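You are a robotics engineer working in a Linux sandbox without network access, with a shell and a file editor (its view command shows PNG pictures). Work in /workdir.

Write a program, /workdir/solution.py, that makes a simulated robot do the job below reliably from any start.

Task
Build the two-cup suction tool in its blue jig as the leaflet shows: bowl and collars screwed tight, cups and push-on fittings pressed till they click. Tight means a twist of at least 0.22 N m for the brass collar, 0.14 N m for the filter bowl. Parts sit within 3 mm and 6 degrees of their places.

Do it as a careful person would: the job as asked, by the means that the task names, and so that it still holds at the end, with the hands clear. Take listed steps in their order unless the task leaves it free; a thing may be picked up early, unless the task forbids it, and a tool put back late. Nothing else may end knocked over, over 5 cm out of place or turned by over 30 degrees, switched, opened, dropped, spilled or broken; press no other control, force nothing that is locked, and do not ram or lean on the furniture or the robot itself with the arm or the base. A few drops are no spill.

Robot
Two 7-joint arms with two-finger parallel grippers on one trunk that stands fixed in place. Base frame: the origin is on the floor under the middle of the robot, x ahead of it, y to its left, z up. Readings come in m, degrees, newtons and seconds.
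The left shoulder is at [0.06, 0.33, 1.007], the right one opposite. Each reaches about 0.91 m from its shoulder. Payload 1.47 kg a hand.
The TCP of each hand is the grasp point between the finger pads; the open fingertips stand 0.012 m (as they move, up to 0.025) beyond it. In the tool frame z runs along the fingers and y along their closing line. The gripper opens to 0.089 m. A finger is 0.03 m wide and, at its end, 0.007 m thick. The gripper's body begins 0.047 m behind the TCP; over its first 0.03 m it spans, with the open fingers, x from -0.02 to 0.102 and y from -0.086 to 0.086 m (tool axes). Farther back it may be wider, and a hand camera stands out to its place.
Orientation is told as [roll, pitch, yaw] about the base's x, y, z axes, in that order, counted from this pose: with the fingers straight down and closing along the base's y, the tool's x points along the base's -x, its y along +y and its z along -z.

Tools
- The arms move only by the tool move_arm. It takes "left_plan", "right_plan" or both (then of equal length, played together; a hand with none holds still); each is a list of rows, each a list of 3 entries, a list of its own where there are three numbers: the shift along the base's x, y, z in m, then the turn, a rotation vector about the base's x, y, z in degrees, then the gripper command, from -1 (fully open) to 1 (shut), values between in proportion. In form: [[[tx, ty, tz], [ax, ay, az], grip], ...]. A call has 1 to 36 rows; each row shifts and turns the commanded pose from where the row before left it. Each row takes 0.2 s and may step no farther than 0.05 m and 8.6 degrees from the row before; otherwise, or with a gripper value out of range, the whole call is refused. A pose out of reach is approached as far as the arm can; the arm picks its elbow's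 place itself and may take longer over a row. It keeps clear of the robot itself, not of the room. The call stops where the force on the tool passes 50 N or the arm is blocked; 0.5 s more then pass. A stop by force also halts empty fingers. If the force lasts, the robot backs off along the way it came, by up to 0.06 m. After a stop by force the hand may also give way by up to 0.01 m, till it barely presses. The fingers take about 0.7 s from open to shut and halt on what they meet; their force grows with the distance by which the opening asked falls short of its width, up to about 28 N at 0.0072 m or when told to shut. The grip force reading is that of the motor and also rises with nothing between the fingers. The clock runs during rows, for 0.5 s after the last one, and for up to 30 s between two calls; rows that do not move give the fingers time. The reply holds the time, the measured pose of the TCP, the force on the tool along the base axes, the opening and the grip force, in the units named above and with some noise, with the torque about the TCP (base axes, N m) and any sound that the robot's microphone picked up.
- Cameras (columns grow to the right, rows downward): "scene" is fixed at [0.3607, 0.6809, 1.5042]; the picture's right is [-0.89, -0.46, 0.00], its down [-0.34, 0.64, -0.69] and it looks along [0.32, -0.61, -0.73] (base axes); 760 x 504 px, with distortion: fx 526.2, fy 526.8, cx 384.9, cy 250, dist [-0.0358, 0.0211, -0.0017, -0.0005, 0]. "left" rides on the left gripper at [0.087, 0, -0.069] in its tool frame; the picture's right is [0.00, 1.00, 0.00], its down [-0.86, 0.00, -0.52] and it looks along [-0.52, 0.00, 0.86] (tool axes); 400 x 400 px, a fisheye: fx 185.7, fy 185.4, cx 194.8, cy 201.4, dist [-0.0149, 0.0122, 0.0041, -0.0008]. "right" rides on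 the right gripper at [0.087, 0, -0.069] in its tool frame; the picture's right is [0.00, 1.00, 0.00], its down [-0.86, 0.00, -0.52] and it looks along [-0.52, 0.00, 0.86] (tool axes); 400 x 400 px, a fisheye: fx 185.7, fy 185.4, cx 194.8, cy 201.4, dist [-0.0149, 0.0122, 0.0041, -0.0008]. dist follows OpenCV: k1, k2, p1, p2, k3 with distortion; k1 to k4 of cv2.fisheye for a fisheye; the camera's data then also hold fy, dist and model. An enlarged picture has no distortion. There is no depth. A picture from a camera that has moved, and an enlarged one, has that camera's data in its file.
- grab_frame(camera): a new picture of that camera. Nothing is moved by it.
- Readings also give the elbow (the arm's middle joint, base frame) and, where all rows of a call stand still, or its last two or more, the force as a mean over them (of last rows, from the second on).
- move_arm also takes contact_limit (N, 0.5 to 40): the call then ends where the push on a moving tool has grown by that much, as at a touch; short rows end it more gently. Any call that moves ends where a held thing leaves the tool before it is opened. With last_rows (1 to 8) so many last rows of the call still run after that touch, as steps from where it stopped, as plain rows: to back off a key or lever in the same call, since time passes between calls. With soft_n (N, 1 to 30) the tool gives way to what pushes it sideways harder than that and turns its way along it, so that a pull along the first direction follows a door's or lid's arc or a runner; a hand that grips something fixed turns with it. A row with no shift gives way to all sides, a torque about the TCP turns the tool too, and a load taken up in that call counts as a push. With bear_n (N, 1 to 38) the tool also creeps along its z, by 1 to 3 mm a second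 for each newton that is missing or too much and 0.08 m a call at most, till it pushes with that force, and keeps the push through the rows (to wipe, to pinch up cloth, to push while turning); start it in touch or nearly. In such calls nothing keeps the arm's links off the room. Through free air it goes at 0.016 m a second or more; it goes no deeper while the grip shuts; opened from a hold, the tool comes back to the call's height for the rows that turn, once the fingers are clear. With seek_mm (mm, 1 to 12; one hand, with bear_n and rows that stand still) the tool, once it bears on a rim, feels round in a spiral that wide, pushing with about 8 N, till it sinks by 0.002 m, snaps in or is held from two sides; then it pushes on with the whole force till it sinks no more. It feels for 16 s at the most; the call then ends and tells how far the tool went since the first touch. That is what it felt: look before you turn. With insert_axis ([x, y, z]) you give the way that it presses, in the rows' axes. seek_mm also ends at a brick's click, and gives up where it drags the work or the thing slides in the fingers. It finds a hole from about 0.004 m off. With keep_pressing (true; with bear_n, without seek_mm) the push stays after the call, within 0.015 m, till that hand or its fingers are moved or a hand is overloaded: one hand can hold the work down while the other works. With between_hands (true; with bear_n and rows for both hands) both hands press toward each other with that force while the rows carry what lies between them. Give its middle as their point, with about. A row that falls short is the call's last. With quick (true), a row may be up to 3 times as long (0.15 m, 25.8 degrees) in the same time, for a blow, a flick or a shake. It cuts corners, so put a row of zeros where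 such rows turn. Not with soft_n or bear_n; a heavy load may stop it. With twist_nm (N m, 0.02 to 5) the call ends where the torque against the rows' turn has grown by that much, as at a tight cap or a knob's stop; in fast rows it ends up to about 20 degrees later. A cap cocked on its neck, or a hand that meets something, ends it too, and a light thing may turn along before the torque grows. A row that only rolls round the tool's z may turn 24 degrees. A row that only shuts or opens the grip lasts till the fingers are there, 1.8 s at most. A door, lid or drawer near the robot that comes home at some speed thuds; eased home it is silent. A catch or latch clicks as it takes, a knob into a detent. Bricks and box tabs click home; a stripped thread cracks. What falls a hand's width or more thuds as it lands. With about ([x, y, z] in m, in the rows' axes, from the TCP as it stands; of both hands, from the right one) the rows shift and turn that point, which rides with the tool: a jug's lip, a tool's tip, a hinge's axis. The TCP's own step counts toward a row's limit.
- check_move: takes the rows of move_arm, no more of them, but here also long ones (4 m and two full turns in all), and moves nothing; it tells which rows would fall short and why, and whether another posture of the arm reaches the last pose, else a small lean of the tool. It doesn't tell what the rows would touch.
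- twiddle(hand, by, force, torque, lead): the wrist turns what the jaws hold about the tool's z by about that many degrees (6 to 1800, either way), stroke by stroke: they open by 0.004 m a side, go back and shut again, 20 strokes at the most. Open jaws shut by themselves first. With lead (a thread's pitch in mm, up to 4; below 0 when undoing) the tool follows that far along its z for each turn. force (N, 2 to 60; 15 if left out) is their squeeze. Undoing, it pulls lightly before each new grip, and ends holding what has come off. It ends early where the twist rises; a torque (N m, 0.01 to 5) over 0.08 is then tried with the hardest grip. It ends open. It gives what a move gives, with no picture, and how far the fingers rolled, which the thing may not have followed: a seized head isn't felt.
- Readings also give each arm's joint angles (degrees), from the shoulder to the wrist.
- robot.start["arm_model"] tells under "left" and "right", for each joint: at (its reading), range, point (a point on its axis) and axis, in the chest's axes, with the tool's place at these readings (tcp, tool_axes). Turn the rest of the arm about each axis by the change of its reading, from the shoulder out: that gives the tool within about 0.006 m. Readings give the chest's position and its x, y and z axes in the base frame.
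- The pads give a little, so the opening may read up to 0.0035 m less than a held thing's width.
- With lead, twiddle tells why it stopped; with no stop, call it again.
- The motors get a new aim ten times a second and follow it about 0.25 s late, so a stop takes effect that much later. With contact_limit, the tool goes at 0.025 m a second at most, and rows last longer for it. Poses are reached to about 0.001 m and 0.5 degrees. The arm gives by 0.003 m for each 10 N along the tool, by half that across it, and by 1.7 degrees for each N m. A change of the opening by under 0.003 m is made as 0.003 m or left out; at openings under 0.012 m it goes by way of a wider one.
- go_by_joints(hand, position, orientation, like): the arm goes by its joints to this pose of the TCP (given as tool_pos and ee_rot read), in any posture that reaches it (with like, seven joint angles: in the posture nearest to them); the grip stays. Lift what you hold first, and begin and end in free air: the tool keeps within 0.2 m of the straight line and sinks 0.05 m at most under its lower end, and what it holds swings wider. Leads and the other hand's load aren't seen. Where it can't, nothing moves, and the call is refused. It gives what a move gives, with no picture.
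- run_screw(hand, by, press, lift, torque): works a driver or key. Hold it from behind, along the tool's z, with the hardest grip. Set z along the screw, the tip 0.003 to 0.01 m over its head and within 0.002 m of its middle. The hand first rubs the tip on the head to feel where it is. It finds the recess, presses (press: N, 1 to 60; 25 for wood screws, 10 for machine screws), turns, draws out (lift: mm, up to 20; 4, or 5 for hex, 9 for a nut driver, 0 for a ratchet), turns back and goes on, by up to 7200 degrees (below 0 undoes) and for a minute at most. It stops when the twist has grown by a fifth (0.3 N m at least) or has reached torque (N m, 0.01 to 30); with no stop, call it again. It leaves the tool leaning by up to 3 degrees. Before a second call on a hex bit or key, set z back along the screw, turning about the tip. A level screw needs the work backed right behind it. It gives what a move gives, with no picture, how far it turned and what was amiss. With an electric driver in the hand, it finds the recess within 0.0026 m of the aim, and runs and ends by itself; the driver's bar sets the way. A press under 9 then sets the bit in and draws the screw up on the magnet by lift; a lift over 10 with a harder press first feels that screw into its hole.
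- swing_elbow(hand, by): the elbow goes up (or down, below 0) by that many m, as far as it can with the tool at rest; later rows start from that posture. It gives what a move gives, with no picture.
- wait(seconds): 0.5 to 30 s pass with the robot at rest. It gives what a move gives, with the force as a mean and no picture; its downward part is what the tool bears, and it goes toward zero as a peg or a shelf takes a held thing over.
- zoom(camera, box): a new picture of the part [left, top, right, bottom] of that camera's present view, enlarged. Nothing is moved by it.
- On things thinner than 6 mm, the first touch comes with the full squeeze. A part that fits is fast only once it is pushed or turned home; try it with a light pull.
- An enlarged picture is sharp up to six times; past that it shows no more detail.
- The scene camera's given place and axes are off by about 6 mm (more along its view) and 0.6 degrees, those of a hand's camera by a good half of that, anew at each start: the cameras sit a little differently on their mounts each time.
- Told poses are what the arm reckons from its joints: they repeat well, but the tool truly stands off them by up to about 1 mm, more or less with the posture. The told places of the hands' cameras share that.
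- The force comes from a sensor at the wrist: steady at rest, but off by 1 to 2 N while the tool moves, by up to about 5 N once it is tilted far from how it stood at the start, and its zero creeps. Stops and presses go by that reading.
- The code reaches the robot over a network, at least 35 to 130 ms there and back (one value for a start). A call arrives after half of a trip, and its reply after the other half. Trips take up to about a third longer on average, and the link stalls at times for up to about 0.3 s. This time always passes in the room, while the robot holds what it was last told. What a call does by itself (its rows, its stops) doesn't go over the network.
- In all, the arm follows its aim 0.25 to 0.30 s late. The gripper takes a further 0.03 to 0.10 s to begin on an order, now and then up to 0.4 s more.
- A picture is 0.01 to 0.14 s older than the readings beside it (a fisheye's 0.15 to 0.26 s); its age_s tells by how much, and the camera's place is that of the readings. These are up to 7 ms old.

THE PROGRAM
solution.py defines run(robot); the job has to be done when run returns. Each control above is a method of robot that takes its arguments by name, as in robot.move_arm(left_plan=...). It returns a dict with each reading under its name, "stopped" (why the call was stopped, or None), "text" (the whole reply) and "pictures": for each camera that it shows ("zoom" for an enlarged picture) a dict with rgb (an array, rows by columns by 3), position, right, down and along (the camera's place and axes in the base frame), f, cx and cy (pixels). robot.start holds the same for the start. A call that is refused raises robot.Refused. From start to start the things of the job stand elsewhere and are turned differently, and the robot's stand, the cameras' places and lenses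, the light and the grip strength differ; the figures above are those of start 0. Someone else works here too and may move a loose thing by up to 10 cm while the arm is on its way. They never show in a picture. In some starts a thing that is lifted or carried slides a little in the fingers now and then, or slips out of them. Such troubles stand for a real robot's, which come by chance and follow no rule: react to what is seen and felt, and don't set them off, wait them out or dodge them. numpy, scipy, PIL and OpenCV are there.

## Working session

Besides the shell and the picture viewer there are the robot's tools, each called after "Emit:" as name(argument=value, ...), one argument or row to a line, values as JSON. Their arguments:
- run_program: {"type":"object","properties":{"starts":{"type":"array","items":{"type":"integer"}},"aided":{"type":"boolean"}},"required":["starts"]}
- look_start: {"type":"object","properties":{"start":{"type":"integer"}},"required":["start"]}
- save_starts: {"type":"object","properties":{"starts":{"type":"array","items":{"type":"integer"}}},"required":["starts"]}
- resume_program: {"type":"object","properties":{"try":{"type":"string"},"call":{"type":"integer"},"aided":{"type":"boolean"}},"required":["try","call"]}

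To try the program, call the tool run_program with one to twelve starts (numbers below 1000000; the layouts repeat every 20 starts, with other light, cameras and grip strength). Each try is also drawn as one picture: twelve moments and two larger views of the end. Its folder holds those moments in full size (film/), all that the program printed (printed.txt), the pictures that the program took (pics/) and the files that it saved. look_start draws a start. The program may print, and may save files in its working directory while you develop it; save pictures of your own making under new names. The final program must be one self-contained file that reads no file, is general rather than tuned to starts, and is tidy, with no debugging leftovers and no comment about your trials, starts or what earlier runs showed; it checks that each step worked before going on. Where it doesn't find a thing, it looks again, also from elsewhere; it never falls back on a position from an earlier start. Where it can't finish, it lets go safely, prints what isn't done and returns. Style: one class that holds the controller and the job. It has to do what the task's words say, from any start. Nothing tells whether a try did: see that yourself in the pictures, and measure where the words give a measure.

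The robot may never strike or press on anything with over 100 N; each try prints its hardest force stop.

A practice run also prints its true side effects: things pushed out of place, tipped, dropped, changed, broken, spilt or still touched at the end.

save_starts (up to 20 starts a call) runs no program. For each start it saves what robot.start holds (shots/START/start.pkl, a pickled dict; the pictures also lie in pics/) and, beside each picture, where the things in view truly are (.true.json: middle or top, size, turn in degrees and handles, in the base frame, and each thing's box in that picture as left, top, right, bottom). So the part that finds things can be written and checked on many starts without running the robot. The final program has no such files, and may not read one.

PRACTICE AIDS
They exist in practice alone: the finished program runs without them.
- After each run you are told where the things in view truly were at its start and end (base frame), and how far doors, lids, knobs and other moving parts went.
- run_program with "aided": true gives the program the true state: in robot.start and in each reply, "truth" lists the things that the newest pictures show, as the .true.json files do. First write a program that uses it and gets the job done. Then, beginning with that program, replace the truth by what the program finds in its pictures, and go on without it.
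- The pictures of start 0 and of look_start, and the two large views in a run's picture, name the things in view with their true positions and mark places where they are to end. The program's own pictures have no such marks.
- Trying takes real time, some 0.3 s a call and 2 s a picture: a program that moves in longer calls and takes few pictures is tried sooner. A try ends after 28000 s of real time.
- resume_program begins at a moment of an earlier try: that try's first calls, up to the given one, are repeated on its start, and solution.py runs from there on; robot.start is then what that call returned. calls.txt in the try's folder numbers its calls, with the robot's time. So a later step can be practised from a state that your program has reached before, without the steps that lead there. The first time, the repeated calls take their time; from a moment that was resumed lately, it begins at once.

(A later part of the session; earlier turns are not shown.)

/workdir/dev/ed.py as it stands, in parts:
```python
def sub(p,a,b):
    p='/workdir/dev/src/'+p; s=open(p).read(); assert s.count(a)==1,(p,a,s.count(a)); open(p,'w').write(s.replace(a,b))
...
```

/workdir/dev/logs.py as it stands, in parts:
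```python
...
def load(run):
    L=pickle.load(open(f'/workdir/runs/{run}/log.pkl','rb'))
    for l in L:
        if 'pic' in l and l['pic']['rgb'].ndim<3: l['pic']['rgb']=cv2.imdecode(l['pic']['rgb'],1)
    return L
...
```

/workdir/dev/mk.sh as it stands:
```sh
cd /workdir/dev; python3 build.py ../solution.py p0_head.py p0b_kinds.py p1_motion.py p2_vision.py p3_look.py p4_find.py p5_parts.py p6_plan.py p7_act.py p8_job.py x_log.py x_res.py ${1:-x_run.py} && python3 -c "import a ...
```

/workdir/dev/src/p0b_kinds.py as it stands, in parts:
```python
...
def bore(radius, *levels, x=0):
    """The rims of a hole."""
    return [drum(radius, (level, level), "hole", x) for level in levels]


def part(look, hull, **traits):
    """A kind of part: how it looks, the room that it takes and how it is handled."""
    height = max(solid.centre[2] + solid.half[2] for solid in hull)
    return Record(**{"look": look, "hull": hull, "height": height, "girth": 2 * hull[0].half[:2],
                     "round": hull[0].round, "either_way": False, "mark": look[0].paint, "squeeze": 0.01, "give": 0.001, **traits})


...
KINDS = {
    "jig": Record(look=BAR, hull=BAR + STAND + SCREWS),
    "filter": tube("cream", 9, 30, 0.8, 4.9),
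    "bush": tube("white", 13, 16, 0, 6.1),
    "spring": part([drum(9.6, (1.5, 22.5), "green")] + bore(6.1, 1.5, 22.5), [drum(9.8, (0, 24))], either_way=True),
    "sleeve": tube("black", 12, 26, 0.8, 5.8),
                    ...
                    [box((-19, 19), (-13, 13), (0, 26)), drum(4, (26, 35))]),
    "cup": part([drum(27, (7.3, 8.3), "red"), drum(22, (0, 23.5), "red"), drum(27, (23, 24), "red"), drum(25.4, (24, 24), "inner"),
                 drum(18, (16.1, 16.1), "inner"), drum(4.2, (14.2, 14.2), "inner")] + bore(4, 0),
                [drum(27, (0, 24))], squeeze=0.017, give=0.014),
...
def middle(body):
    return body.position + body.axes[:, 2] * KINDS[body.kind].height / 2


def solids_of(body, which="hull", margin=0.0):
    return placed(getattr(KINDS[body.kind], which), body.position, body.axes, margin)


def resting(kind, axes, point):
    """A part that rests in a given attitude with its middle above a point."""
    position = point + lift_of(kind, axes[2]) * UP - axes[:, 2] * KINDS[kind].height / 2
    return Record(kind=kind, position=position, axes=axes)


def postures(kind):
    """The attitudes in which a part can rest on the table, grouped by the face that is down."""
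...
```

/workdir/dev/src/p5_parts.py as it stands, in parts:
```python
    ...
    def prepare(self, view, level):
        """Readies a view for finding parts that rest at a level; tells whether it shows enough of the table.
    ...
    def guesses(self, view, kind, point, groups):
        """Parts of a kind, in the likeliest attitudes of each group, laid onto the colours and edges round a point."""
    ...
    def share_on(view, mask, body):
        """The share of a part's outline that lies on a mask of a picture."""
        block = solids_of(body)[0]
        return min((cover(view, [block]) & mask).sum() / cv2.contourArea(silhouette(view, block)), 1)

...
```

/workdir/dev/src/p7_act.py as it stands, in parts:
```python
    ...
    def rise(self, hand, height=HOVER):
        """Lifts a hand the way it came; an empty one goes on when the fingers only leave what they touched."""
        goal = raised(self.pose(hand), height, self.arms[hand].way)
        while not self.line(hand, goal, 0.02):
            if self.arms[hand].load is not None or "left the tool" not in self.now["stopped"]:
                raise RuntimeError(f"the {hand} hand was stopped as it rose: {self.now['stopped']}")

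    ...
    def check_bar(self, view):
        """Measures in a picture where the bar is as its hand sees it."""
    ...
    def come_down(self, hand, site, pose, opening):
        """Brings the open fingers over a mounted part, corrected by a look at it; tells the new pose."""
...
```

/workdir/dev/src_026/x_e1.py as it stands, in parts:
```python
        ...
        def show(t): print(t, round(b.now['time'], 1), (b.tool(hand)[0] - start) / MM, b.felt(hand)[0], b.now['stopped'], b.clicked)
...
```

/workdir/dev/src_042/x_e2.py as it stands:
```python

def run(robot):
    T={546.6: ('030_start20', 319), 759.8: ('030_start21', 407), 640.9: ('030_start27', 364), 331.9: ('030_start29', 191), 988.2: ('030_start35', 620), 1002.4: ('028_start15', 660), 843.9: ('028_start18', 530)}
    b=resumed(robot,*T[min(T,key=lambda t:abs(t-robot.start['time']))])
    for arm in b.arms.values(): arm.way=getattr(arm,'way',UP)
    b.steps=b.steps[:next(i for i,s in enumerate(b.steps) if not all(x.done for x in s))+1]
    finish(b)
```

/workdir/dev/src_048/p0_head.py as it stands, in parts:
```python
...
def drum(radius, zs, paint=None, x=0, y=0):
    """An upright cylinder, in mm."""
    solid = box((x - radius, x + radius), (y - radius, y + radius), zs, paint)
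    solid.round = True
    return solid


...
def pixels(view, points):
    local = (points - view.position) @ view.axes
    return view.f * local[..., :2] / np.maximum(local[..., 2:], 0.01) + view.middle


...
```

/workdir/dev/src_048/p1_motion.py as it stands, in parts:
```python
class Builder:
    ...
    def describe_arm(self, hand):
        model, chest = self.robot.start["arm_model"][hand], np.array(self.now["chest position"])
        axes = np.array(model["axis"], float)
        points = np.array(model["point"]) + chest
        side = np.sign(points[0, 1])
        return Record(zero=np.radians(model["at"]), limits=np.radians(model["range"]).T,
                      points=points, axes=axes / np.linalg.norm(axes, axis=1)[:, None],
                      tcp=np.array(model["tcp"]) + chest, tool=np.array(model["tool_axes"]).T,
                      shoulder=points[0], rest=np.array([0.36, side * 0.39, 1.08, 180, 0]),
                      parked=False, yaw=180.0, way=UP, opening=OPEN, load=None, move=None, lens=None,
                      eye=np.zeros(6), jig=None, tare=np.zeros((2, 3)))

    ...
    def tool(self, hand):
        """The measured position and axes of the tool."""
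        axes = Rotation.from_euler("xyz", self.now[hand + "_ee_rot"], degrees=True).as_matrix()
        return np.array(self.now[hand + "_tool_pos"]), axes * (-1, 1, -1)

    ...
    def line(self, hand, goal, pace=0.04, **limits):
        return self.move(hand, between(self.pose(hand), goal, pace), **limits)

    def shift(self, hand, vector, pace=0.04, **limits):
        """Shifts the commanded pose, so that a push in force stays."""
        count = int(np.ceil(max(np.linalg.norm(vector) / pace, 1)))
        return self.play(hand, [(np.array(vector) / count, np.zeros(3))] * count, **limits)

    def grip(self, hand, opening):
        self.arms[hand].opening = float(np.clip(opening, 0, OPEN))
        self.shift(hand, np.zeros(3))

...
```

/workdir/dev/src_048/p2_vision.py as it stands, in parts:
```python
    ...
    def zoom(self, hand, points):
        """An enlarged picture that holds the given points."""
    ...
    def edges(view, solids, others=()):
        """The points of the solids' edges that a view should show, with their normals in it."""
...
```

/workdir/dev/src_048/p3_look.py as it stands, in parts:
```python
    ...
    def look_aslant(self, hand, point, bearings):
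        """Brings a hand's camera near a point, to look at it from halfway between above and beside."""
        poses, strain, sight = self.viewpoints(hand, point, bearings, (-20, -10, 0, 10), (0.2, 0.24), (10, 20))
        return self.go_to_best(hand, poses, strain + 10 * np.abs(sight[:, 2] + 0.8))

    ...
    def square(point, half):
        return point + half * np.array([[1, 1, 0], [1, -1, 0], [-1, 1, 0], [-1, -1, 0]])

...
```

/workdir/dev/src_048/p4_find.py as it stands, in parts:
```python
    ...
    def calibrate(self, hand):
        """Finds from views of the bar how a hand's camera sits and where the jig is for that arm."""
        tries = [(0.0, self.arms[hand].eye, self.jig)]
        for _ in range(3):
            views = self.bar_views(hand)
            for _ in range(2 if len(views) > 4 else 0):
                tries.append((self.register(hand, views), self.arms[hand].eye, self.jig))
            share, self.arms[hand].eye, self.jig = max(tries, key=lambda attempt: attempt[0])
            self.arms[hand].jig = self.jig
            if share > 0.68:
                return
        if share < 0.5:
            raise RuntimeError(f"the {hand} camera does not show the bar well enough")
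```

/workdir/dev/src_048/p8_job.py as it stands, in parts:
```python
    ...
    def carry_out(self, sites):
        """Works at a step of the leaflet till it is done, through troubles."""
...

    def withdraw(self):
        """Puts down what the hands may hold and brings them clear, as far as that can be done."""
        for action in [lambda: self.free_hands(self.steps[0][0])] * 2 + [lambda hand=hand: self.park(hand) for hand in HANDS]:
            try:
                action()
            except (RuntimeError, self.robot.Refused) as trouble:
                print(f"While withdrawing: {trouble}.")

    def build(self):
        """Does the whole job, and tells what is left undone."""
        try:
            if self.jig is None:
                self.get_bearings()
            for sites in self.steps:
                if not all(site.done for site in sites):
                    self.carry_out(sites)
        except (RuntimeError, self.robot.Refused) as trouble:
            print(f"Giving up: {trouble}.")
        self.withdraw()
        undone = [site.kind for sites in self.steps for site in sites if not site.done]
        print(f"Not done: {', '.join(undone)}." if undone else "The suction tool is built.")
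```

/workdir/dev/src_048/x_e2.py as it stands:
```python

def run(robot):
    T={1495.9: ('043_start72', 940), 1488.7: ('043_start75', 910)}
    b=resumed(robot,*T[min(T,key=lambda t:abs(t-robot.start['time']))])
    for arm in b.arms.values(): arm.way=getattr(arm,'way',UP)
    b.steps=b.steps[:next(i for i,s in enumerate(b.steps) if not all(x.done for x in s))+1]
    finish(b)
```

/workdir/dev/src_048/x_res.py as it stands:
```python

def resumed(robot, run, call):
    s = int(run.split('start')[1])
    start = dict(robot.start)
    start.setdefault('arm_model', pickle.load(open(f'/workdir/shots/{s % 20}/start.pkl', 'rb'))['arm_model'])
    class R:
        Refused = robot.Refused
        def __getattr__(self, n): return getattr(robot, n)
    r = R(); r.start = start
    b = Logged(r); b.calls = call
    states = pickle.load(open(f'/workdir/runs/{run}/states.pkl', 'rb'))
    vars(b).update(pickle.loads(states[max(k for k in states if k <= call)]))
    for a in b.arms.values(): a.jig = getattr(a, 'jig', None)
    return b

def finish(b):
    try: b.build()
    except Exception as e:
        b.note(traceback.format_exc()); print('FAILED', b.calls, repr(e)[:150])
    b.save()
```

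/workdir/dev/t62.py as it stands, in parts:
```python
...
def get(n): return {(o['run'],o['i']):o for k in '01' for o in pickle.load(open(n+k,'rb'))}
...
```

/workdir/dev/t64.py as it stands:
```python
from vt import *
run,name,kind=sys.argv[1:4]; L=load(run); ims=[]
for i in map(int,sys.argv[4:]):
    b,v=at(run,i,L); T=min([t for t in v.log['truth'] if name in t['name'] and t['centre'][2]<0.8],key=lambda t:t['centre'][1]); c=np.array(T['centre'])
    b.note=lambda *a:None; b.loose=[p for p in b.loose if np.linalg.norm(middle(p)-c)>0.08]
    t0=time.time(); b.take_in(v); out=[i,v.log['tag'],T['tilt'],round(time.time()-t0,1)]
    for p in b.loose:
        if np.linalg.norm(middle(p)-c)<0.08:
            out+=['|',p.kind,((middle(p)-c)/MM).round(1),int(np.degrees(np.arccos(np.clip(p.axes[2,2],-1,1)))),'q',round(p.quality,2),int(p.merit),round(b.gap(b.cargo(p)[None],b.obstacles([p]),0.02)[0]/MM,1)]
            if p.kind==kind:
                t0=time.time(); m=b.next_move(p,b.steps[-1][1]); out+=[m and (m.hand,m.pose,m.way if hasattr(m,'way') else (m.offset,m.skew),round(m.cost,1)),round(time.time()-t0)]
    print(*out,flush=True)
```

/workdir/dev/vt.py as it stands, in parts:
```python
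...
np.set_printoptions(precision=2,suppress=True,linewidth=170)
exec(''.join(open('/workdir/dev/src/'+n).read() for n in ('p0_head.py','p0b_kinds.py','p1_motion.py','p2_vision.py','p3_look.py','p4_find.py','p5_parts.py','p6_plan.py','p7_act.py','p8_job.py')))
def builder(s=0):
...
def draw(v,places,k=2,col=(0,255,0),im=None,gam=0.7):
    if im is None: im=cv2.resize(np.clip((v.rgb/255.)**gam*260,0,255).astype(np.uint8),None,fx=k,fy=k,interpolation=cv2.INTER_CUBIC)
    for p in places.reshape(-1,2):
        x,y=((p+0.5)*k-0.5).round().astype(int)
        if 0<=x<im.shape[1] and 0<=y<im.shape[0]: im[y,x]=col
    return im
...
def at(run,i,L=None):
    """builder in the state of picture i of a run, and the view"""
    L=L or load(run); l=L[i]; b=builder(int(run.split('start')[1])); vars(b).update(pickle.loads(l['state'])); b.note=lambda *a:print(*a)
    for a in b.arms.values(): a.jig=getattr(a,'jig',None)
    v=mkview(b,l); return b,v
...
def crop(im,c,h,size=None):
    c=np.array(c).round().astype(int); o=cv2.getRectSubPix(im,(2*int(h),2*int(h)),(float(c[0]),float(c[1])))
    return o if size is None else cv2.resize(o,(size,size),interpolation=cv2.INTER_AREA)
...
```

```bash
cd /workdir; grep -v " bear \| turn " runs/050_start97/notes.txt | cut -c1-170 | head -50; cat dev/src/x_e2.py; tail -8 solution.py
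```

```text
844 1470 advance cup 1
844 1470 HUNT cup [ 0.684 -0.165  0.899]
847 1473 MISFIND 0 cup bellows cup [  2.552   0.058 -11.   ] 0.703 0.395
847 1473 HUNTED True [([0.79, 0.45, 0.752], 0), ([0.742, -0.181, 0.763], 150)]
847 1473 advance cup 2
847 1473 move right cup [  0.736  -0.181   0.777 180.     20.   ] [  0.583  -0.186   0.777 180.     20.   ] 20.081
851 1487 advance cup 2
851 1487 move right cup [  0.735  -0.181   0.776 356.749 -15.   ] [  0.599  -0.183   0.776 200.    -15.   ] 19.839
863 1521 slide [-3  0  4  0  0  0] 1.0160285
863 1521 load cup [-0.154  1.175  0.229  0.    -0.533  0.   ] 0.659
863 1521 SLID 3 [ 0.5  0.1 -1.1] -3
867 1528 advance cup 1
867 1528 HUNT cup [ 0.592 -0.186  0.762]
870 1532 HUNTED True []
870 1532 advance cup 2
870 1532 move right cup [  0.585  -0.189   0.768 195.     10.   ] [  0.68   -0.086   0.914 195.     10.   ] 0.087
874 1536 advance cup 2
874 1536 move right cup [  0.569  -0.194   0.767 195.     55.   ] [  0.603  -0.196   0.791 140.    -35.   ] 6.086
886 1556 slide [-2  0  2  0  0  0] 1.0
886 1556 load cup [-0.067 -0.954  0.087  0.    -0.164  0.   ] 0.437
886 1556 inhand 7 [ 0.3 -0.4  0.4] 0
890 1565 advance cup 2
890 1565 move left cup [  0.579  -0.177   0.796 140.331  55.   ] [  0.559  -0.111   0.767  40.    -35.   ] 2.639
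897 1580 advance cup 2
897 1580 move right cup [  0.578  -0.175   0.785 140.211  55.   ] [  0.605  -0.241   0.769 140.    -35.   ] 2.586
911 1608 slide [-4  0  4  0  0  0] 1.0371164
911 1608 load cup [ 0.244  2.22  -0.005  0.     0.137  0.   ] 0.469
911 1608 inhand 10 [-0.5  0.   0.5] 0
915 1615 advance cup 2
915 1615 move right cup [  0.591  -0.229   0.769 169.554  10.   ] [  0.68   -0.086   0.914 180.     10.   ] 0.119
925 1631 sight [-0.075  0.     0.   ]
926 1631 slide [-3  0  3  0  0  0] 1.0439874
926 1631 load cup [-0.72  -1.108 -0.049  0.     0.064  0.   ] 0.564
926 1631 inhand 12 [-1.2  0.7 -0.3] 0
927 1631 bar 363 [ 0.754  0.573 -0.081  0.     0.     0.   ] 0.964
927 1631 barerr [ 0.8 -0.5]
937 1643 sink True -0.332 [0.799 2.798 2.099]
940 1646 inspect cup 0.841 1.073
940 1646 advance cup 1
945 1650 bar 789 [-0.311 -0.68   0.603  0.     0.     0.   ] 0.686
945 1650 barerr [ 0.4 -1.2]
949 1657 sink False 1.523 [-0.  -0.3  0.9]
970 1673 STOP stopped in row 5 (right hand): the arm was blocked; the commanded pose is now the measured one
970 1673 HEARD ['heard: snap']
972 1678 advance cup 1
972 1678 move left cup [  0.79    0.448   0.77  195.     20.   ] [  0.679   0.163   0.915 195.     20.   ] 0.355
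984 1701 sight [-0.075  0.     0.   ]
985 1701 slide [-2  0  2  0  0  0] 1.0
985 1701 load cup [ 0.115 -1.133  0.039  0.     0.166  0.   ] 0.46
985 1701 inhand 17 [ 0.6 -0.5  0.2] 0

def run(robot):
    T={1470.3: ('048_start97', 844), 355.7: ('048_start85', 199), 1987.4: ('048_start83', 1096)}
    b=resumed(robot,*T[min(T,key=lambda t:abs(t-robot.start['time']))])
    for arm in b.arms.values(): arm.way=getattr(arm,'way',UP)
    b.steps=b.steps[:next(i for i,s in enumerate(b.steps) if not all(x.done for x in s))+1]
    finish(b)
    b.save()

def run(robot):
    T={1470.3: ('048_start97', 844), 355.7: ('048_start85', 199), 1987.4: ('048_start83', 1096)}
    b=resumed(robot,*T[min(T,key=lambda t:abs(t-robot.start['time']))])
    for arm in b.arms.values(): arm.way=getattr(arm,'way',UP)
    b.steps=b.steps[:next(i for i,s in enumerate(b.steps) if not all(x.done for x in s))+1]
    finish(b)
```

Emit:
resume_program(
  try="runs/048_start85",
  call=199,
  aided=true,
)

```text
start 85: the program ran to its end; ended at 776 s after 243 calls; force stops 0; side effects: none; picture: runs/051_start85/film.png
truly, at the start (base frame, m): guide bush middle [0.826, 0.32, 0.748], turned 10.0 degrees; stem spring middle [0.447, 0.238, 0.752], turned 0.0 degrees; stem sleeve middle [0.651, 0.425, 0.753], turned -67.0 degrees; guide bush middle [0.474, -0.18, 0.748], turned 83.0 degrees; stem spring middle [0.565, -0.003, 0.752], turned 62.0 degrees; stem sleeve middle [0.742, -0.369, 0.753], turned -83.0 degrees; filter element middle [0.551, 0.392, 0.755], turned -24.0 degrees; brass collar middle [0.506, 0.251, 0.746], turned -6.0 degrees; bellows cup middle [0.499, 0.165, 0.752], turned -179.0 degrees; brass collar middle [0.553, -0.225, 0.746], turned 122.0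 degrees; bellows cup middle [0.662, -0.214, 0.752], turned -172.0 degrees; filter bowl middle [0.521, -0.089, 0.757], turned -66.0 degrees; vacuum sensor middle [0.58, 0.119, 0.752], turned -155.0 degrees; vacuum ejector middle [0.582, 0.059, 0.753], turned -111.0 degrees; bronze silencer middle [0.554, -0.316, 0.749], turned -51.0 degrees; tool bar middle [0.68, 0.04, 0.825], turned -90.0 degrees
truly, at the end (base frame, m): guide bush middle [0.826, 0.32, 0.748], turned 10.0 degrees; stem spring middle [0.447, 0.238, 0.752], turned 0.0 degrees; stem sleeve middle [0.651, 0.425, 0.753], turned -67.0 degrees; guide bush middle [0.474, -0.18, 0.748], turned 83.0 degrees; stem spring middle [0.565, -0.003, 0.752], turned 62.0 degrees; stem sleeve middle [0.742, -0.369, 0.753], turned -83.0 degrees; filter element middle [0.681, 0.101, 0.83], turned -25.0 degrees; brass collar middle [0.506, 0.251, 0.746], turned -6.0 degrees; bellows cup middle [0.499, 0.165, 0.752], turned -179.0 degrees; brass collar middle [0.553, -0.225, 0.746], turned 122.0 degrees; bellows cup middle [0.662, -0.214, 0.752], turned -172.0 degrees; filter bowl middle [0.68, 0.101, 0.83], turned 129.0 degrees; vacuum sensor middle [0.68, 0.041, 0.824], turned -5.0 degrees; vacuum ejector middle [0.582, 0.059, 0.753], turned -111.0 degrees; bronze silencer middle [0.554, -0.316, 0.749], turned -51.0 degrees
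The suction tool is built.
```

Emit:
resume_program(
  try="runs/048_start83",
  call=1096,
  aided=true,
)

```text
start 83: the program ran to its end; ended at 2089 s after 88 calls; force stops 0; side effects: none; picture: runs/052_start83/film.png
truly, at the start (base frame, m): guide bush middle [0.576, 0.466, 0.748], turned -135.0 degrees; stem spring middle [0.492, -0.004, 0.752], turned 158.0 degrees; stem sleeve middle [0.456, 0.081, 0.753], turned 1.0 degrees; guide bush middle [0.555, -0.028, 0.748], turned -85.0 degrees; stem spring middle [0.645, -0.215, 0.752], turned -120.0 degrees; stem sleeve middle [0.544, 0.058, 0.753], turned -10.0 degrees; filter element middle [0.664, 0.563, 0.755], turned -77.0 degrees; brass collar middle [0.548, 0.124, 0.746], turned 49.0 degrees; bellows cup middle [0.708, 0.389, 0.752], turned -82.0 degrees; brass collar middle [0.579, -0.365, 0.746], turned -175.0 degrees; bellows cup middle [0.469, -0.1, 0.752], turned -21.0 degrees; filter bowl middle [0.585, -0.165, 0.757], turned -148.0 degrees; vacuum sensor middle [0.428, 0.266, 0.752], turned -111.0 degrees; vacuum ejector middle [0.652, -0.153, 0.753], turned -108.0 degrees; bronze silencer middle [0.64, -0.262, 0.749], turned -82.0 degrees; tool bar middle [0.63, 0.09, 0.825], turned -90.0 degrees
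truly, at the end (base frame, m): guide bush middle [0.63, 0.215, 0.814], turned -135.0 degrees; stem spring middle [0.631, 0.215, 0.834], turned 157.0 degrees; stem sleeve middle [0.63, 0.215, 0.859], turned 1.0 degrees; guide bush middle [0.63, -0.035, 0.814], turned -84.0 degrees; stem spring middle [0.63, -0.035, 0.834], turned -102.0 degrees; stem sleeve middle [0.63, -0.035, 0.859], turned -10.0 degrees; filter element middle [0.63, 0.15, 0.83], turned -78.0 degrees; brass collar middle [0.63, 0.215, 0.878], turned 57.0 degrees; bellows cup middle [0.63, 0.215, 0.897], turned -83.0 degrees; brass collar middle [0.63, -0.035, 0.878], turned 172.0 degrees; bellows cup middle [0.63, -0.035, 0.897], turned -17.0 degrees; filter bowl middle [0.63, 0.15, 0.83], turned 174.0 degrees; vacuum sensor middle [0.63, 0.09, 0.824], turned -57.0 degrees; vacuum ejector middle [0.63, 0.03, 0.824], turned 90.0 degrees; bronze silencer middle [0.63, 0.03, 0.846], turned 88.0 degrees
The suction tool is built.
```

```bash
cd /workdir/dev; cat > t65.py <<'EOF'
from vt import *
import glob,os
cases=[]
for d in sorted(glob.glob('/workdir/runs/04[238]*')+glob.glob('/workdir/runs/05*')):
    run=os.path.basename(d)
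    try: L=load(run)
    except Exception: continue
    n={0:0,90:0,180:0}
    for i,l in enumerate(L):
        if l['tag'] not in('look_at','look_again'): continue
        for t in l['truth'] or []:
            k=int(round(t.get('tilt',0)/90)*90)
            if t['name']=='bellows cup' and t['centre'][2]<0.775 and abs(t['tilt']-k)<5 and n[k]<(2 if k==0 else 8) and np.linalg.norm((l['tool'][0]-t['centre'])[:2])<(0.05 if l['tag']=='look_again' else 0.15):
                n[k]+=1; cases.append((run,dict(l),t))
pickle.dump(cases,open('/tmp/cups.pkl','wb')); print(len(cases),[t['tilt'] for _,_,t in cases if t['tilt']>5])
EOF
python3 t65.py; cat > t66.py <<'EOF'
from vt import *
C=pickle.load(open('/tmp/cups.pkl','rb')); base=KINDS['cup'].look
def var(r): return [base[0],drum(22,(7.5,23.5),'red'),drum(r,(0,7.5),'red')]+base[2:]
res={}
for run,l,t in C:
    b,v=at(run,0,[l]); c=np.array(t['centre'])
    if not b.prepare(v,0.74) or b.share_on(v,v.plain,resting('cup',np.eye(3),np.append(c[:2],0.74)))<0.6: continue
    row=[]
    for name,look in (('old',base),(17.5,var(17.5)),(18.5,var(18.5)),(19.5,var(19.5))):
        KINDS['cup'].look=look
        G=[max((g.merit for g in b.guesses(v,'cup',np.append(c[:2],0.74),[grp])),default=-999) for grp in postures('cup')]
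        k={0:0,2:1,1:2}[round(t['tilt']/90)]; m=G[k]-max(g for j,g in enumerate(G) if j!=k)
        res.setdefault((name,k,l['tag']),[]).append(int(m))
for k in sorted(res,key=lambda k:(k[1],k[2],str(k[0]))): print(k,len(res[k]),sorted(res[k])[:8],int(np.median(res[k])))
EOF
OMP_NUM_THREADS=1 python3 t66.py
```

```text
75 [90, 90]
(17.5, 0, 'look_again') 5 [1611, 1874, 1910, 1926, 2174] 1910
(18.5, 0, 'look_again') 5 [1558, 1840, 1873, 1950, 2088] 1873
(19.5, 0, 'look_again') 5 [1563, 1830, 1855, 1931, 2023] 1855
('old', 0, 'look_again') 5 [1158, 1246, 1284, 1312, 1589] 1284
(17.5, 0, 'look_at') 65 [315, 471, 533, 580, 604, 613, 627, 658] 1143
(18.5, 0, 'look_at') 65 [424, 616, 639, 670, 695, 710, 736, 781] 1081
(19.5, 0, 'look_at') 65 [573, 594, 608, 756, 776, 799, 816, 833] 1085
('old', 0, 'look_at') 65 [374, 398, 495, 552, 605, 610, 618, 642] 884
(17.5, 2, 'look_again') 2 [2443, 2607] 2525
(18.5, 2, 'look_again') 2 [2536, 2680] 2608
(19.5, 2, 'look_again') 2 [2468, 2638] 2553
('old', 2, 'look_again') 2 [1893, 2150] 2021
```

```bash
cd /workdir/dev; cat > t67.py <<'EOF'
from vt import *
L=load('050_start97'); base=KINDS['cup'].look; ims=[]
def var(r): return [base[0],drum(22,(7.5,23.5),'red'),drum(r,(0,7.5),'red')]+base[2:]
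for i in (4,5,6):
    b,v=at('050_start97',i,L); b.prepare(v,0.74); c=np.array([0.585,-0.189,0.74])
    for name,look in (('old',base),(17.5,var(17.5)),(18.5,var(18.5)),(19.5,var(19.5))):
        KINDS['cup'].look=look
        G=[max(b.guesses(v,'cup',c,[grp]),key=lambda g:g.merit,default=None) for grp in postures('cup')]
        print(i,v.log['tag'],name,[g and (int(g.merit),float(round(g.share,2))) for g in G])
        if name==18.5 and G[1]: ims.append(crop(draw(v,pixels(v,b.edges(v,solids_of(G[1],'look')).points)),2*pixels(v,middle(G[1])),90*v.scale,400))
show(ims,3)
EOF
OMP_NUM_THREADS=1 python3 t67.py
```

```text
4 look_at old [(3485, 0.9), (2988, 0.75), (583, 0.33)]
4 look_at 17.5 [(3485, 0.9), (2906, 0.71), (202, 0.26)]
4 look_at 18.5 [(3485, 0.9), (3134, 0.78), (293, 0.3)]
4 look_at 19.5 [(3485, 0.9), (3137, 0.78), (423, 0.32)]
5 look_again old [(1764, 0.35), (3309, 0.71), (1083, 0.17)]
5 look_again 17.5 [(1764, 0.35), (2834, 0.58), (657, 0.16)]
5 look_again 18.5 [(1764, 0.35), (3289, 0.7), (682, 0.18)]
5 look_again 19.5 [(1764, 0.35), (3011, 0.63), (644, 0.15)]
6 look_again old [(1778, 0.39), (3153, 0.71), (257, 0.17)]
6 look_again 17.5 [(1778, 0.39), (2628, 0.56), (-281, 0.14)]
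6 look_again 18.5 [(1778, 0.39), (3124, 0.7), (-229, 0.14)]
6 look_again 19.5 [(1778, 0.39), (3048, 0.68), (-255, 0.14)]
```

View /workdir/dev/m.png

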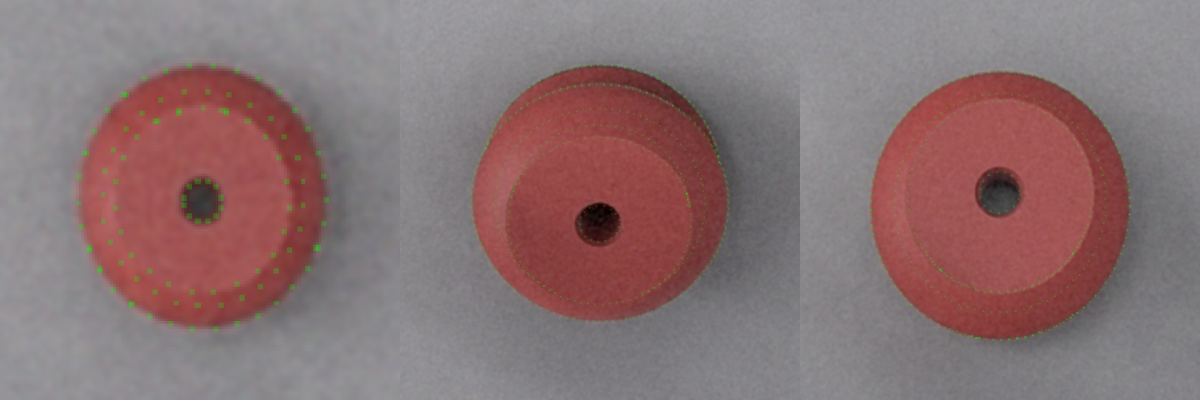

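```bash
cd /workdir/dev; python3 - <<'EOF'
from ed import *
sub('p0b_kinds.py','''    "cup": part([drum(27, (7.3, 8.3), "red"), drum(22, (0, 23.5), "red"), drum(27, (23, 24), "red"), drum(25.4, (24, 24), "inner"),
                 drum(18, (16.1, 16.1), "inner"), drum(4.2, (14.2, 14.2), "inner")] + bore(4, 0),''','''    "cup": part([drum(27, (7.3, 8.3), "red"), drum(18.7, (0, 7.8), "red"), drum(22, (7.8, 23.5), "red"), drum(27, (23, 24), "red"),
                 drum(25.4, (24, 24), "inner"), drum(18, (16.1, 16.1), "inner"), drum(4.2, (14.2, 14.2), "inner")] + bore(4.3, 0),''')
EOF
sed -i "s/for name,look in .*/for name,look in (('new',base),):/" t66.py t67.py; sed -i 's/name==18.5/1/' t67.py; OMP_NUM_THREADS=1 python3 t67.py & OMP_NUM_THREADS=1 python3 t66.py; wait; OMP_NUM_THREADS=1 python3 t64.py 048_start97 "bellows cup" cup 110 111 181
```

```text
4 look_at new [(3485, 0.9), (3486, 0.94), (402, 0.28)]
5 look_again new [(1764, 0.35), (3868, 0.9), (1082, 0.17)]
6 look_again new [(1778, 0.39), (3753, 0.93), (200, 0.16)]
('new', 0, 'look_again') 5 [1129, 1273, 1353, 1554, 1651] 1353
('new', 0, 'look_at') 65 [129, 267, 300, 311, 313, 359, 406, 416] 702
('new', 2, 'look_again') 2 [2138, 2390] 2264
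110 look_at 150 0.3 | cup [  2.7   0.  -11. ] 180 q 0.7 988 -10.9 ('right', array([  0.74,  -0.18,   0.78, 180.  ,  20.  ]), ((-0.007, 0.55), 0), np.float64(20.0)) 8
111 look_again 150 2.6 | cup [ 0.9 -0.6 -0.7] 154 q 0.78 2238 -11.0 ('right', array([  0.73,  -0.18,   0.78, 173.73,  20.  ]), ((-0.007, 0.55), 0), np.float64(20.1)) 7
181 look_at 133 0.5 | cup [ 1.5 -0.5  0.6] 134 q 0.33 963 -11.0 ('right', array([  0.75,  -0.18,   0.79, 191.75,  60.  ]), ((-0.007, 1), 15), np.float64(36.8)) 3
```

```bash
cd /workdir/dev; cat chk.py; for r in 043 048; do for d in ../runs/${r}_*; do python3 - "$d" <<'EOF'
import sys,pickle,numpy as np
from types import SimpleNamespace as Record
S=pickle.load(open(sys.argv[1]+'/states.pkl','rb')); ks=sorted(S); A=[pickle.loads(S[k])['arms'] for k in ks]
if not hasattr(A[0]['left'],'jig'): sys.exit()
print(sys.argv[1][-11:],[float(round(max(np.linalg.norm(a[h].jig.position-A[0][h].jig.position) for a in A)*1000,1)) for h in('left','right')],end='; ')
EOF
done; done
```

```text
import sys,re,glob
for r in sorted(glob.glob(f'/workdir/runs/{sys.argv[1]}_*')):
    print('==',r.split('/')[-1])
    for l in open(r+'/notes.txt'):
        if re.search(sys.argv[2] if len(sys.argv)>2 else 'CHAOS|TROUBLE|HUNTED False|Traceback|Error',l): print('  ',l.rstrip()[:150])
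043_start71 [0.9, 0.9]; 043_start72 [1.2, 2.5]; 043_start74 [1.8, 2.0]; 043_start75 [1.3, 1.1]; 043_start76 [1.4, 0.8]; 043_start77 [0.7, 1.0]; 043_start78 [1.4, 0.5]; 043_start79 [1.3, 2.1]; 043_start80 [1.0, 2.2]; 043_start82 [0.0, 0.0]; 043_start84 [1.7, 1.8]; 043_start87 [1.0, 0.8]; 048_start81 [0.8, 0.0]; 048_start83 [6.4, 1.0]; 048_start85 [0.8, 0.0]; 048_start86 [1.2, 1.5]; 048_start88 [1.0, 1.0]; 048_start89 [1.1, 1.2]; 048_start90 [1.0, 0.9]; 048_start92 [1.5, 1.5]; 048_start95 [1.2, 1.1]; 048_start97 [1.3, 1.2]; 
```

```bash
cd /workdir/dev; python3 - <<'EOF'
from ed import *
sub('p1_motion.py','eye=np.zeros(6), jig=None, tare','eye=np.zeros(6), jig=None, seat=None, tare')
sub('p4_find.py','''            self.arms[hand].jig = self.jig
''','''            self.arms[hand].jig, self.arms[hand].seat = self.jig, self.jig.position
''')
sub('p8_job.py','''    def withdraw(self):''','''    def unseated(self, hand):
        """Whether the bar, as a hand last saw it, lies farther from its seat in the jig than its play allows."""
        return np.linalg.norm(self.arms[hand].seat - self.arms[hand].jig.position) > 0.004

    def check_seat(self):
        """Looks whether the bar still lies in its seat; if not, takes it by a cup and brings it back."""
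        for site in self.steps[-1] * 2:
            hand = self.errand[0]
            if self.look_aslant(hand, self.jig.position, (150, 180, 210)):
                self.check_bar(self.zoom(hand, self.square(self.jig.position, 0.08)))
            if not self.unseated(hand):
                return
            stroke = self.stroke(site)
            if stroke:
                hand, width = stroke.hand, stroke.grasp.width
                pose = self.come_down(hand, site, stroke.poses[len(stroke.poses) // 2], width + 0.02)
                if self.unseated(hand) and self.line(hand, pose, 0.005, contact_limit=6):
                    self.grip(hand, width - KINDS[site.kind].squeeze)
                    self.shift(hand, self.arms[hand].seat - self.jig.position, 0.002, contact_limit=6)
                    self.grip(hand, width + 0.02)
                self.rise(hand)
        raise RuntimeError("the bar does not lie in its seat in the jig")

    def withdraw(self):''')
sub('p8_job.py','''                    self.carry_out(sites)
        except (RuntimeError, self.robot.Refused) as trouble:
            print(f"Giving up: {trouble}.")
        self.withdraw()
        undone = [site.kind for sites in self.steps for site in sites if not site.done]
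        print(f"Not done: {', '.join(undone)}." if undone else "The suction tool is built.")''','''                    self.carry_out(sites)
            self.check_seat()
            verdict = "The suction tool is built."
        except (RuntimeError, self.robot.Refused) as trouble:
            undone = [site.kind for sites in self.steps for site in sites if not site.done]
            verdict = f"Giving up: {trouble}. Not done: {', '.join(undone + ['the check of the whole'])}."
        self.withdraw()
        print(verdict)''')
sub('x_res.py','''    for a in b.arms.values(): a.jig = getattr(a, 'jig', None)
''','''    first = pickle.loads(states[min(states)])['arms']
    for h, a in b.arms.items(): a.seat = getattr(a, 'seat', first[h].jig.position)
''')
EOF
sed -i "s/    b.steps=b.steps\[:.*/&\n    if len(b.steps)<10: b.check_seat=lambda:None/" mkres.py; python3 mkres.py 048_start83:1127; sh mk.sh x_e2.py; cat src/x_e2.py
```

```text
{2019.3: ('048_start83', 1127)}
2265 ../solution.py

def run(robot):
    T={2019.3: ('048_start83', 1127)}
    b=resumed(robot,*T[min(T,key=lambda t:abs(t-robot.start['time']))])
    for arm in b.arms.values(): arm.way=getattr(arm,'way',UP)
    b.steps=b.steps[:next(i for i,s in enumerate(b.steps) if not all(x.done for x in s))+1]
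    if len(b.steps)<10: b.check_seat=lambda:None
    finish(b)
```

Emit:
resume_program(
  try="runs/048_start83",
  call=1127,
  aided=true,
)

```text
start 83: the program ran to its end; ended at 2214 s after 147 calls; force stops 0; side effects: none; picture: runs/053_start83/film.png
truly, at the start (base frame, m): guide bush middle [0.576, 0.466, 0.748], turned -135.0 degrees; stem spring middle [0.492, -0.004, 0.752], turned 158.0 degrees; stem sleeve middle [0.456, 0.081, 0.753], turned 1.0 degrees; guide bush middle [0.555, -0.028, 0.748], turned -85.0 degrees; stem spring middle [0.645, -0.215, 0.752], turned -120.0 degrees; stem sleeve middle [0.544, 0.058, 0.753], turned -10.0 degrees; filter element middle [0.664, 0.563, 0.755], turned -77.0 degrees; brass collar middle [0.548, 0.124, 0.746], turned 49.0 degrees; bellows cup middle [0.708, 0.389, 0.752], turned -82.0 degrees; brass collar middle [0.579, -0.365, 0.746], turned -175.0 degrees; bellows cup middle [0.469, -0.1, 0.752], turned -21.0 degrees; filter bowl middle [0.585, -0.165, 0.757], turned -148.0 degrees; vacuum sensor middle [0.428, 0.266, 0.752], turned -111.0 degrees; vacuum ejector middle [0.652, -0.153, 0.753], turned -108.0 degrees; bronze silencer middle [0.64, -0.262, 0.749], turned -82.0 degrees; tool bar middle [0.63, 0.09, 0.825], turned -90.0 degrees
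truly, at the end (base frame, m): guide bush middle [0.63, 0.208, 0.815], turned -135.0 degrees; stem spring middle [0.631, 0.208, 0.835], turned 157.0 degrees; stem sleeve middle [0.63, 0.209, 0.859], turned 1.0 degrees; guide bush middle [0.632, -0.042, 0.821], turned -84.0 degrees; stem spring middle [0.632, -0.042, 0.841], turned -101.0 degrees; stem sleeve middle [0.632, -0.04, 0.866], turned -10.0 degrees; filter element middle [0.631, 0.143, 0.832], turned -78.0 degrees; brass collar middle [0.631, 0.21, 0.878], turned 57.0 degrees; bellows cup middle [0.631, 0.21, 0.898], turned -89.0 degrees; brass collar middle [0.632, -0.04, 0.885], turned 173.0 degrees; bellows cup middle [0.632, -0.04, 0.905], turned -17.0 degrees; filter bowl middle [0.631, 0.143, 0.833], turned 174.0 degrees; vacuum sensor middle [0.631, 0.083, 0.828], turned -57.0 degrees; vacuum ejector middle [0.632, 0.023, 0.829], turned 90.0 degrees; bronze silencer middle [0.632, 0.024, 0.852], turned 89.0 degrees
Giving up: the bar does not lie in its seat in the jig. Not done: the check of the whole.
```

```bash
cd /workdir; grep -v " bear \| turn " runs/053_start83/notes.txt | cut -c1-170 | tail -28; tail -92 runs/053_start83/calls.txt | awk '{printf "%s:%s ",$1,$4}'
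```

```text
1168 2074 STOP stopped in row 1 (left hand): the held thing left the tool; the commanded pose is now the measured one
1181 2088 TROUBLE the cup did not click
1182 2088 inspect cup 0.201 1.043
1185 2093 bar 941 [-0.72  -1.537  0.322  0.     0.     0.   ] 0.521
1185 2093 barerr [-0.2  4.3]
1185 2093 inspect cup 0.686 1.368
1185 2093 advance cup 0
1189 2097 bar 769 [ 0.257 -0.337  0.594  0.     0.     0.   ] 0.753
1189 2097 barerr [0.  3.9]
1193 2104 sink False 2.358 [-0.299  0.3    0.799]
1210 2118 HEARD ['heard: snap']
1211 2119 STOP stopped in row 3 (left hand): the held thing left the tool; the commanded pose is now the measured one
1216 2128 bar 857 [-1.132 -3.228  0.058  0.     0.     0.   ] 0.543
1216 2128 barerr [-1.1  0.7]
1220 2132 bar 894 [0.852 2.203 0.546 0.    0.    0.   ] 0.472
1220 2132 barerr [-1.1  0.7]
1230 2146 bar 853 [0.162 1.965 0.04  0.    0.    0.   ] 0.517
1230 2146 barerr [-2.  -1.3]
1237 2158 bar 674 [-1.548 -7.312 -0.022  0.     0.     0.   ] 0.441
1237 2158 barerr [-0.6  5.4]
1243 2164 bar 947 [-0.044 -6.667  0.093  0.     0.     0.   ] 0.753
1243 2164 barerr [-0.7 -1.3]
1249 2175 bar 900 [1.156 3.715 0.47  0.    0.    0.   ] 0.492
1249 2175 barerr [-2.  -1.3]
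1259 2188 bar 855 [0.046 2.096 0.1   0.    0.    0.   ] 0.475
1259 2188 barerr [-1.  -2.3]
1265 2199 bar 746 [-2.084  0.758 -0.025  0.     0.     0.   ] 0.437
1265 2199 barerr [ 0.3 -2.3]
1183:check_move 1184:move_arm 1185:zoom 1186:move_arm 1187:check_move 1188:move_arm 1189:zoom 1190:move_arm 1191:wait 1192:move_arm 1193:move_arm 1194:move_arm 1195:move_arm 1196:move_arm 1197:move_arm 1198:move_arm 1199:move_arm 1200:move_arm 1201:move_arm 1202:move_arm 1203:move_arm 1204:move_arm 1205:move_arm 1206:move_arm 1207:move_arm 1208:move_arm 1209:move_arm 1210:move_arm 1211:move_arm 1212:move_arm 1213:move_arm 1214:check_move 1215:move_arm 1216:zoom 1217:check_move 1218:move_arm 1219:move_arm 1220:zoom 1221:move_arm 1222:wait 1223:move_arm 1224:move_arm 1225:move_arm 1226:move_arm 1227:move_arm 1228:check_move 1229:move_arm 1230:zoom 1231:check_move 1232:move_arm 1233:go_by_joints 1234:check_move 1235:move_arm 1236:move_arm 1237:zoom 1238:move_arm 1239:wait 1240:move_arm 1241:check_move 1242:move_arm 1243:zoom 1244:check_move 1245:move_arm 1246:check_move 1247:move_arm 1248:move_arm 1249:zoom 1250:move_arm 1251:wait 1252:move_arm 1253:move_arm 1254:move_arm 1255:move_arm 1256:move_arm 1257:check_move 1258:move_arm 1259:zoom 1260:move_arm 1261:check_move 1262:move_arm 1263:check_move 1264:move_arm 1265:zoom 1266:move_arm 1267:wait 1268:move_arm 1269:move_arm 1270:move_arm 1271:move_arm 1272:move_arm 1273:check_move 1274:move_arm 
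```

```bash
cd /workdir/dev; cat > src/x_e1.py <<'EOF'

def run(robot):
    b = resumed(robot, '053_start83', 1225); h = 'left'
    print(robot.start['text'][:700])
    b.arms[h].opening = 0.037
    def tell(*a):
        n = b.now
        b.robot.grab_frame(camera='scene')
        print(*a, b.tool(h)[0], n[h+'_force'], n[h+'_moment'], n[h+'_width'], n[h+'_finger_force'], n.get('stopped'), [(t['centre'], t['tilt']) for t in b.truth if t['name'] in ('tool bar', 'guide bush')])
    tell('start')
    for k in range(6):
        b.shift(h, np.array([0, 0.002, 0])); tell(k)
    b.grip(h, 0.074); tell('open')
    b.rise(h); tell('up')
EOF
sh mk.sh x_e1.py
```

```text
2271 ../solution.py
```

Emit:
resume_program(
  try="runs/053_start83",
  call=1225,
  aided=true,
)

```text
start 83: the program ran to its end; ended at 2149 s after 17 calls; force stops 0; side effects: none; picture: runs/054_start83/film.png
truly, at the start (base frame, m): guide bush middle [0.576, 0.466, 0.748], turned -135.0 degrees; stem spring middle [0.492, -0.004, 0.752], turned 158.0 degrees; stem sleeve middle [0.456, 0.081, 0.753], turned 1.0 degrees; guide bush middle [0.555, -0.028, 0.748], turned -85.0 degrees; stem spring middle [0.645, -0.215, 0.752], turned -120.0 degrees; stem sleeve middle [0.544, 0.058, 0.753], turned -10.0 degrees; filter element middle [0.664, 0.563, 0.755], turned -77.0 degrees; brass collar middle [0.548, 0.124, 0.746], turned 49.0 degrees; bellows cup middle [0.708, 0.389, 0.752], turned -82.0 degrees; brass collar middle [0.579, -0.365, 0.746], turned -175.0 degrees; bellows cup middle [0.469, -0.1, 0.752], turned -21.0 degrees; filter bowl middle [0.585, -0.165, 0.757], turned -148.0 degrees; vacuum sensor middle [0.428, 0.266, 0.752], turned -111.0 degrees;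 vacuum ejector middle [0.652, -0.153, 0.753], turned -108.0 degrees; bronze silencer middle [0.64, -0.262, 0.749], turned -82.0 degrees; tool bar middle [0.63, 0.09, 0.825], turned -90.0 degrees
truly, at the end (base frame, m): guide bush middle [0.629, 0.216, 0.814], turned -135.0 degrees; stem spring middle [0.63, 0.215, 0.834], turned 157.0 degrees; stem sleeve middle [0.629, 0.215, 0.859], turned 1.0 degrees; guide bush middle [0.63, -0.034, 0.814], turned -84.0 degrees; stem spring middle [0.63, -0.035, 0.834], turned -102.0 degrees; stem sleeve middle [0.63, -0.034, 0.859], turned -10.0 degrees; filter element middle [0.63, 0.151, 0.83], turned -77.0 degrees; brass collar middle [0.63, 0.215, 0.878], turned 57.0 degrees; bellows cup middle [0.63, 0.215, 0.897], turned -89.0 degrees; brass collar middle [0.63, -0.035, 0.878], turned 172.0 degrees; bellows cup middle [0.63, -0.035, 0.897], turned -17.0 degrees; filter bowl middle [0.63, 0.15, 0.83], turned 174.0 degrees; vacuum sensor middle [0.63, 0.09, 0.824], turned -57.0 degrees; vacuum ejector middle [0.63, 0.03, 0.824], turned 90.0 degrees; bronze silencer middle [0.63, 0.03, 0.846], turned 89.0 degrees; tool bar middle [0.63, 0.09, 0.825], turned -90.0 degrees
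time: 2140.3
left_tool_pos: [0.6306, 0.2097, 0.9115]
left_ee_rot: [-0.2, -0.1, 169.9]
left_force: [-1.6, 1.8, 0.6]
left_moment: [0.28, -0.09, -0.06]
left_width: 0.0532
left_finger_force: 28.3
left_joint angles: [9.9, 24.5, 2.5, 93.7, -1.4, 61.9, 2.7]
left_elbow: [0.226, 0.2991, 1.252]
right_tool_pos: [0.36, -0.3901, 1.08]
right_ee_rot: [0.0, -0.1, 179.8]
right_force: [0.4, 0.8, 0.1]
right_moment: [-0.08, 0.05, 0.0]
right_width: 0.0444
right_finger_force: 0.0
right_joint angles: [-7.2, -33.5, -3.0, 128.6, -1.7, 85.0, -9.3]
right_elbow: [-0.0571, -0.3182, 1.2799]
left joints allow a turn about the tool's z of: [190.0, -180.0]
chest position: [-0.0003, 0.0, 1.0071]
chest axes: [[1.0, 0.0, 0.000
start [0.631 0.21  0.911] [-1.6, 1.8, 0.6] [0.28, -0.09, -0.06] 0.0532 28.3 stopped in row 6 (left hand): the force on the tool changed by as much as was asked; the commanded pose now lies on the row's line, as far along as the tool got [([0.63, 0.207, 0.815], 2), ([0.631, -0.042, 0.821], 2), ([0.631, 0.083, 0.83], 2)]
0 [0.63  0.21  0.911] [0.8, 1.0, 1.1] [0.29, -0.06, -0.03] 0.0532 27.5 None [([0.63, 0.207, 0.815], 2), ([0.631, -0.042, 0.821], 2), ([0.631, 0.083, 0.83], 2)]
1 [0.63  0.21  0.911] [1.2, -2.5, 1.2] [0.38, -0.07, 0.03] 0.0532 27.7 None [([0.63, 0.207, 0.815], 2), ([0.631, -0.042, 0.821], 2), ([0.631, 0.083, 0.83], 2)]
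2 [0.63  0.21  0.911] [1.0, -5.6, 1.6] [0.36, -0.07, 0.04] 0.0532 28.6 None [([0.63, 0.208, 0.815], 2), ([0.631, -0.042, 0.821], 2), ([0.631, 0.083, 0.83], 2)]
3 [0.63  0.212 0.911] [1.4, -5.7, 1.3] [0.33, -0.1, 0.12] 0.0532 27.8 None [([0.629, 0.209, 0.815], 2), ([0.63, -0.04, 0.821], 2), ([0.63, 0.085, 0.83], 2)]
4 [0.63  0.213 0.911] [0.4, -5.8, 1.6] [0.32, -0.1, 0.02] 0.0532 27.9 None [([0.629, 0.211, 0.815], 2), ([0.63, -0.038, 0.821], 2), ([0.63, 0.086, 0.83], 2)]
5 [0.63  0.215 0.911] [-0.6, -4.6, 1.8] [0.19, -0.07, 0.05] 0.0532 28.2 None [([0.629, 0.213, 0.815], 2), ([0.63, -0.037, 0.821], 2), ([0.63, 0.088, 0.829], 2)]
open [0.629 0.219 0.911] [-0.7, -1.1, -0.7] [0.18, -0.12, 0.04] 0.0744 0.0 None [([0.629, 0.216, 0.814], 0), ([0.63, -0.034, 0.814], 0), ([0.63, 0.09, 0.825], 0)]
up [0.63  0.219 0.981] [-0.6, -1.1, -0.9] [0.17, -0.09, 0.03] 0.0744 0.0 None [([0.629, 0.216, 0.814], 0), ([0.63, -0.034, 0.814], 0), ([0.63, 0.09, 0.825], 0)]
```

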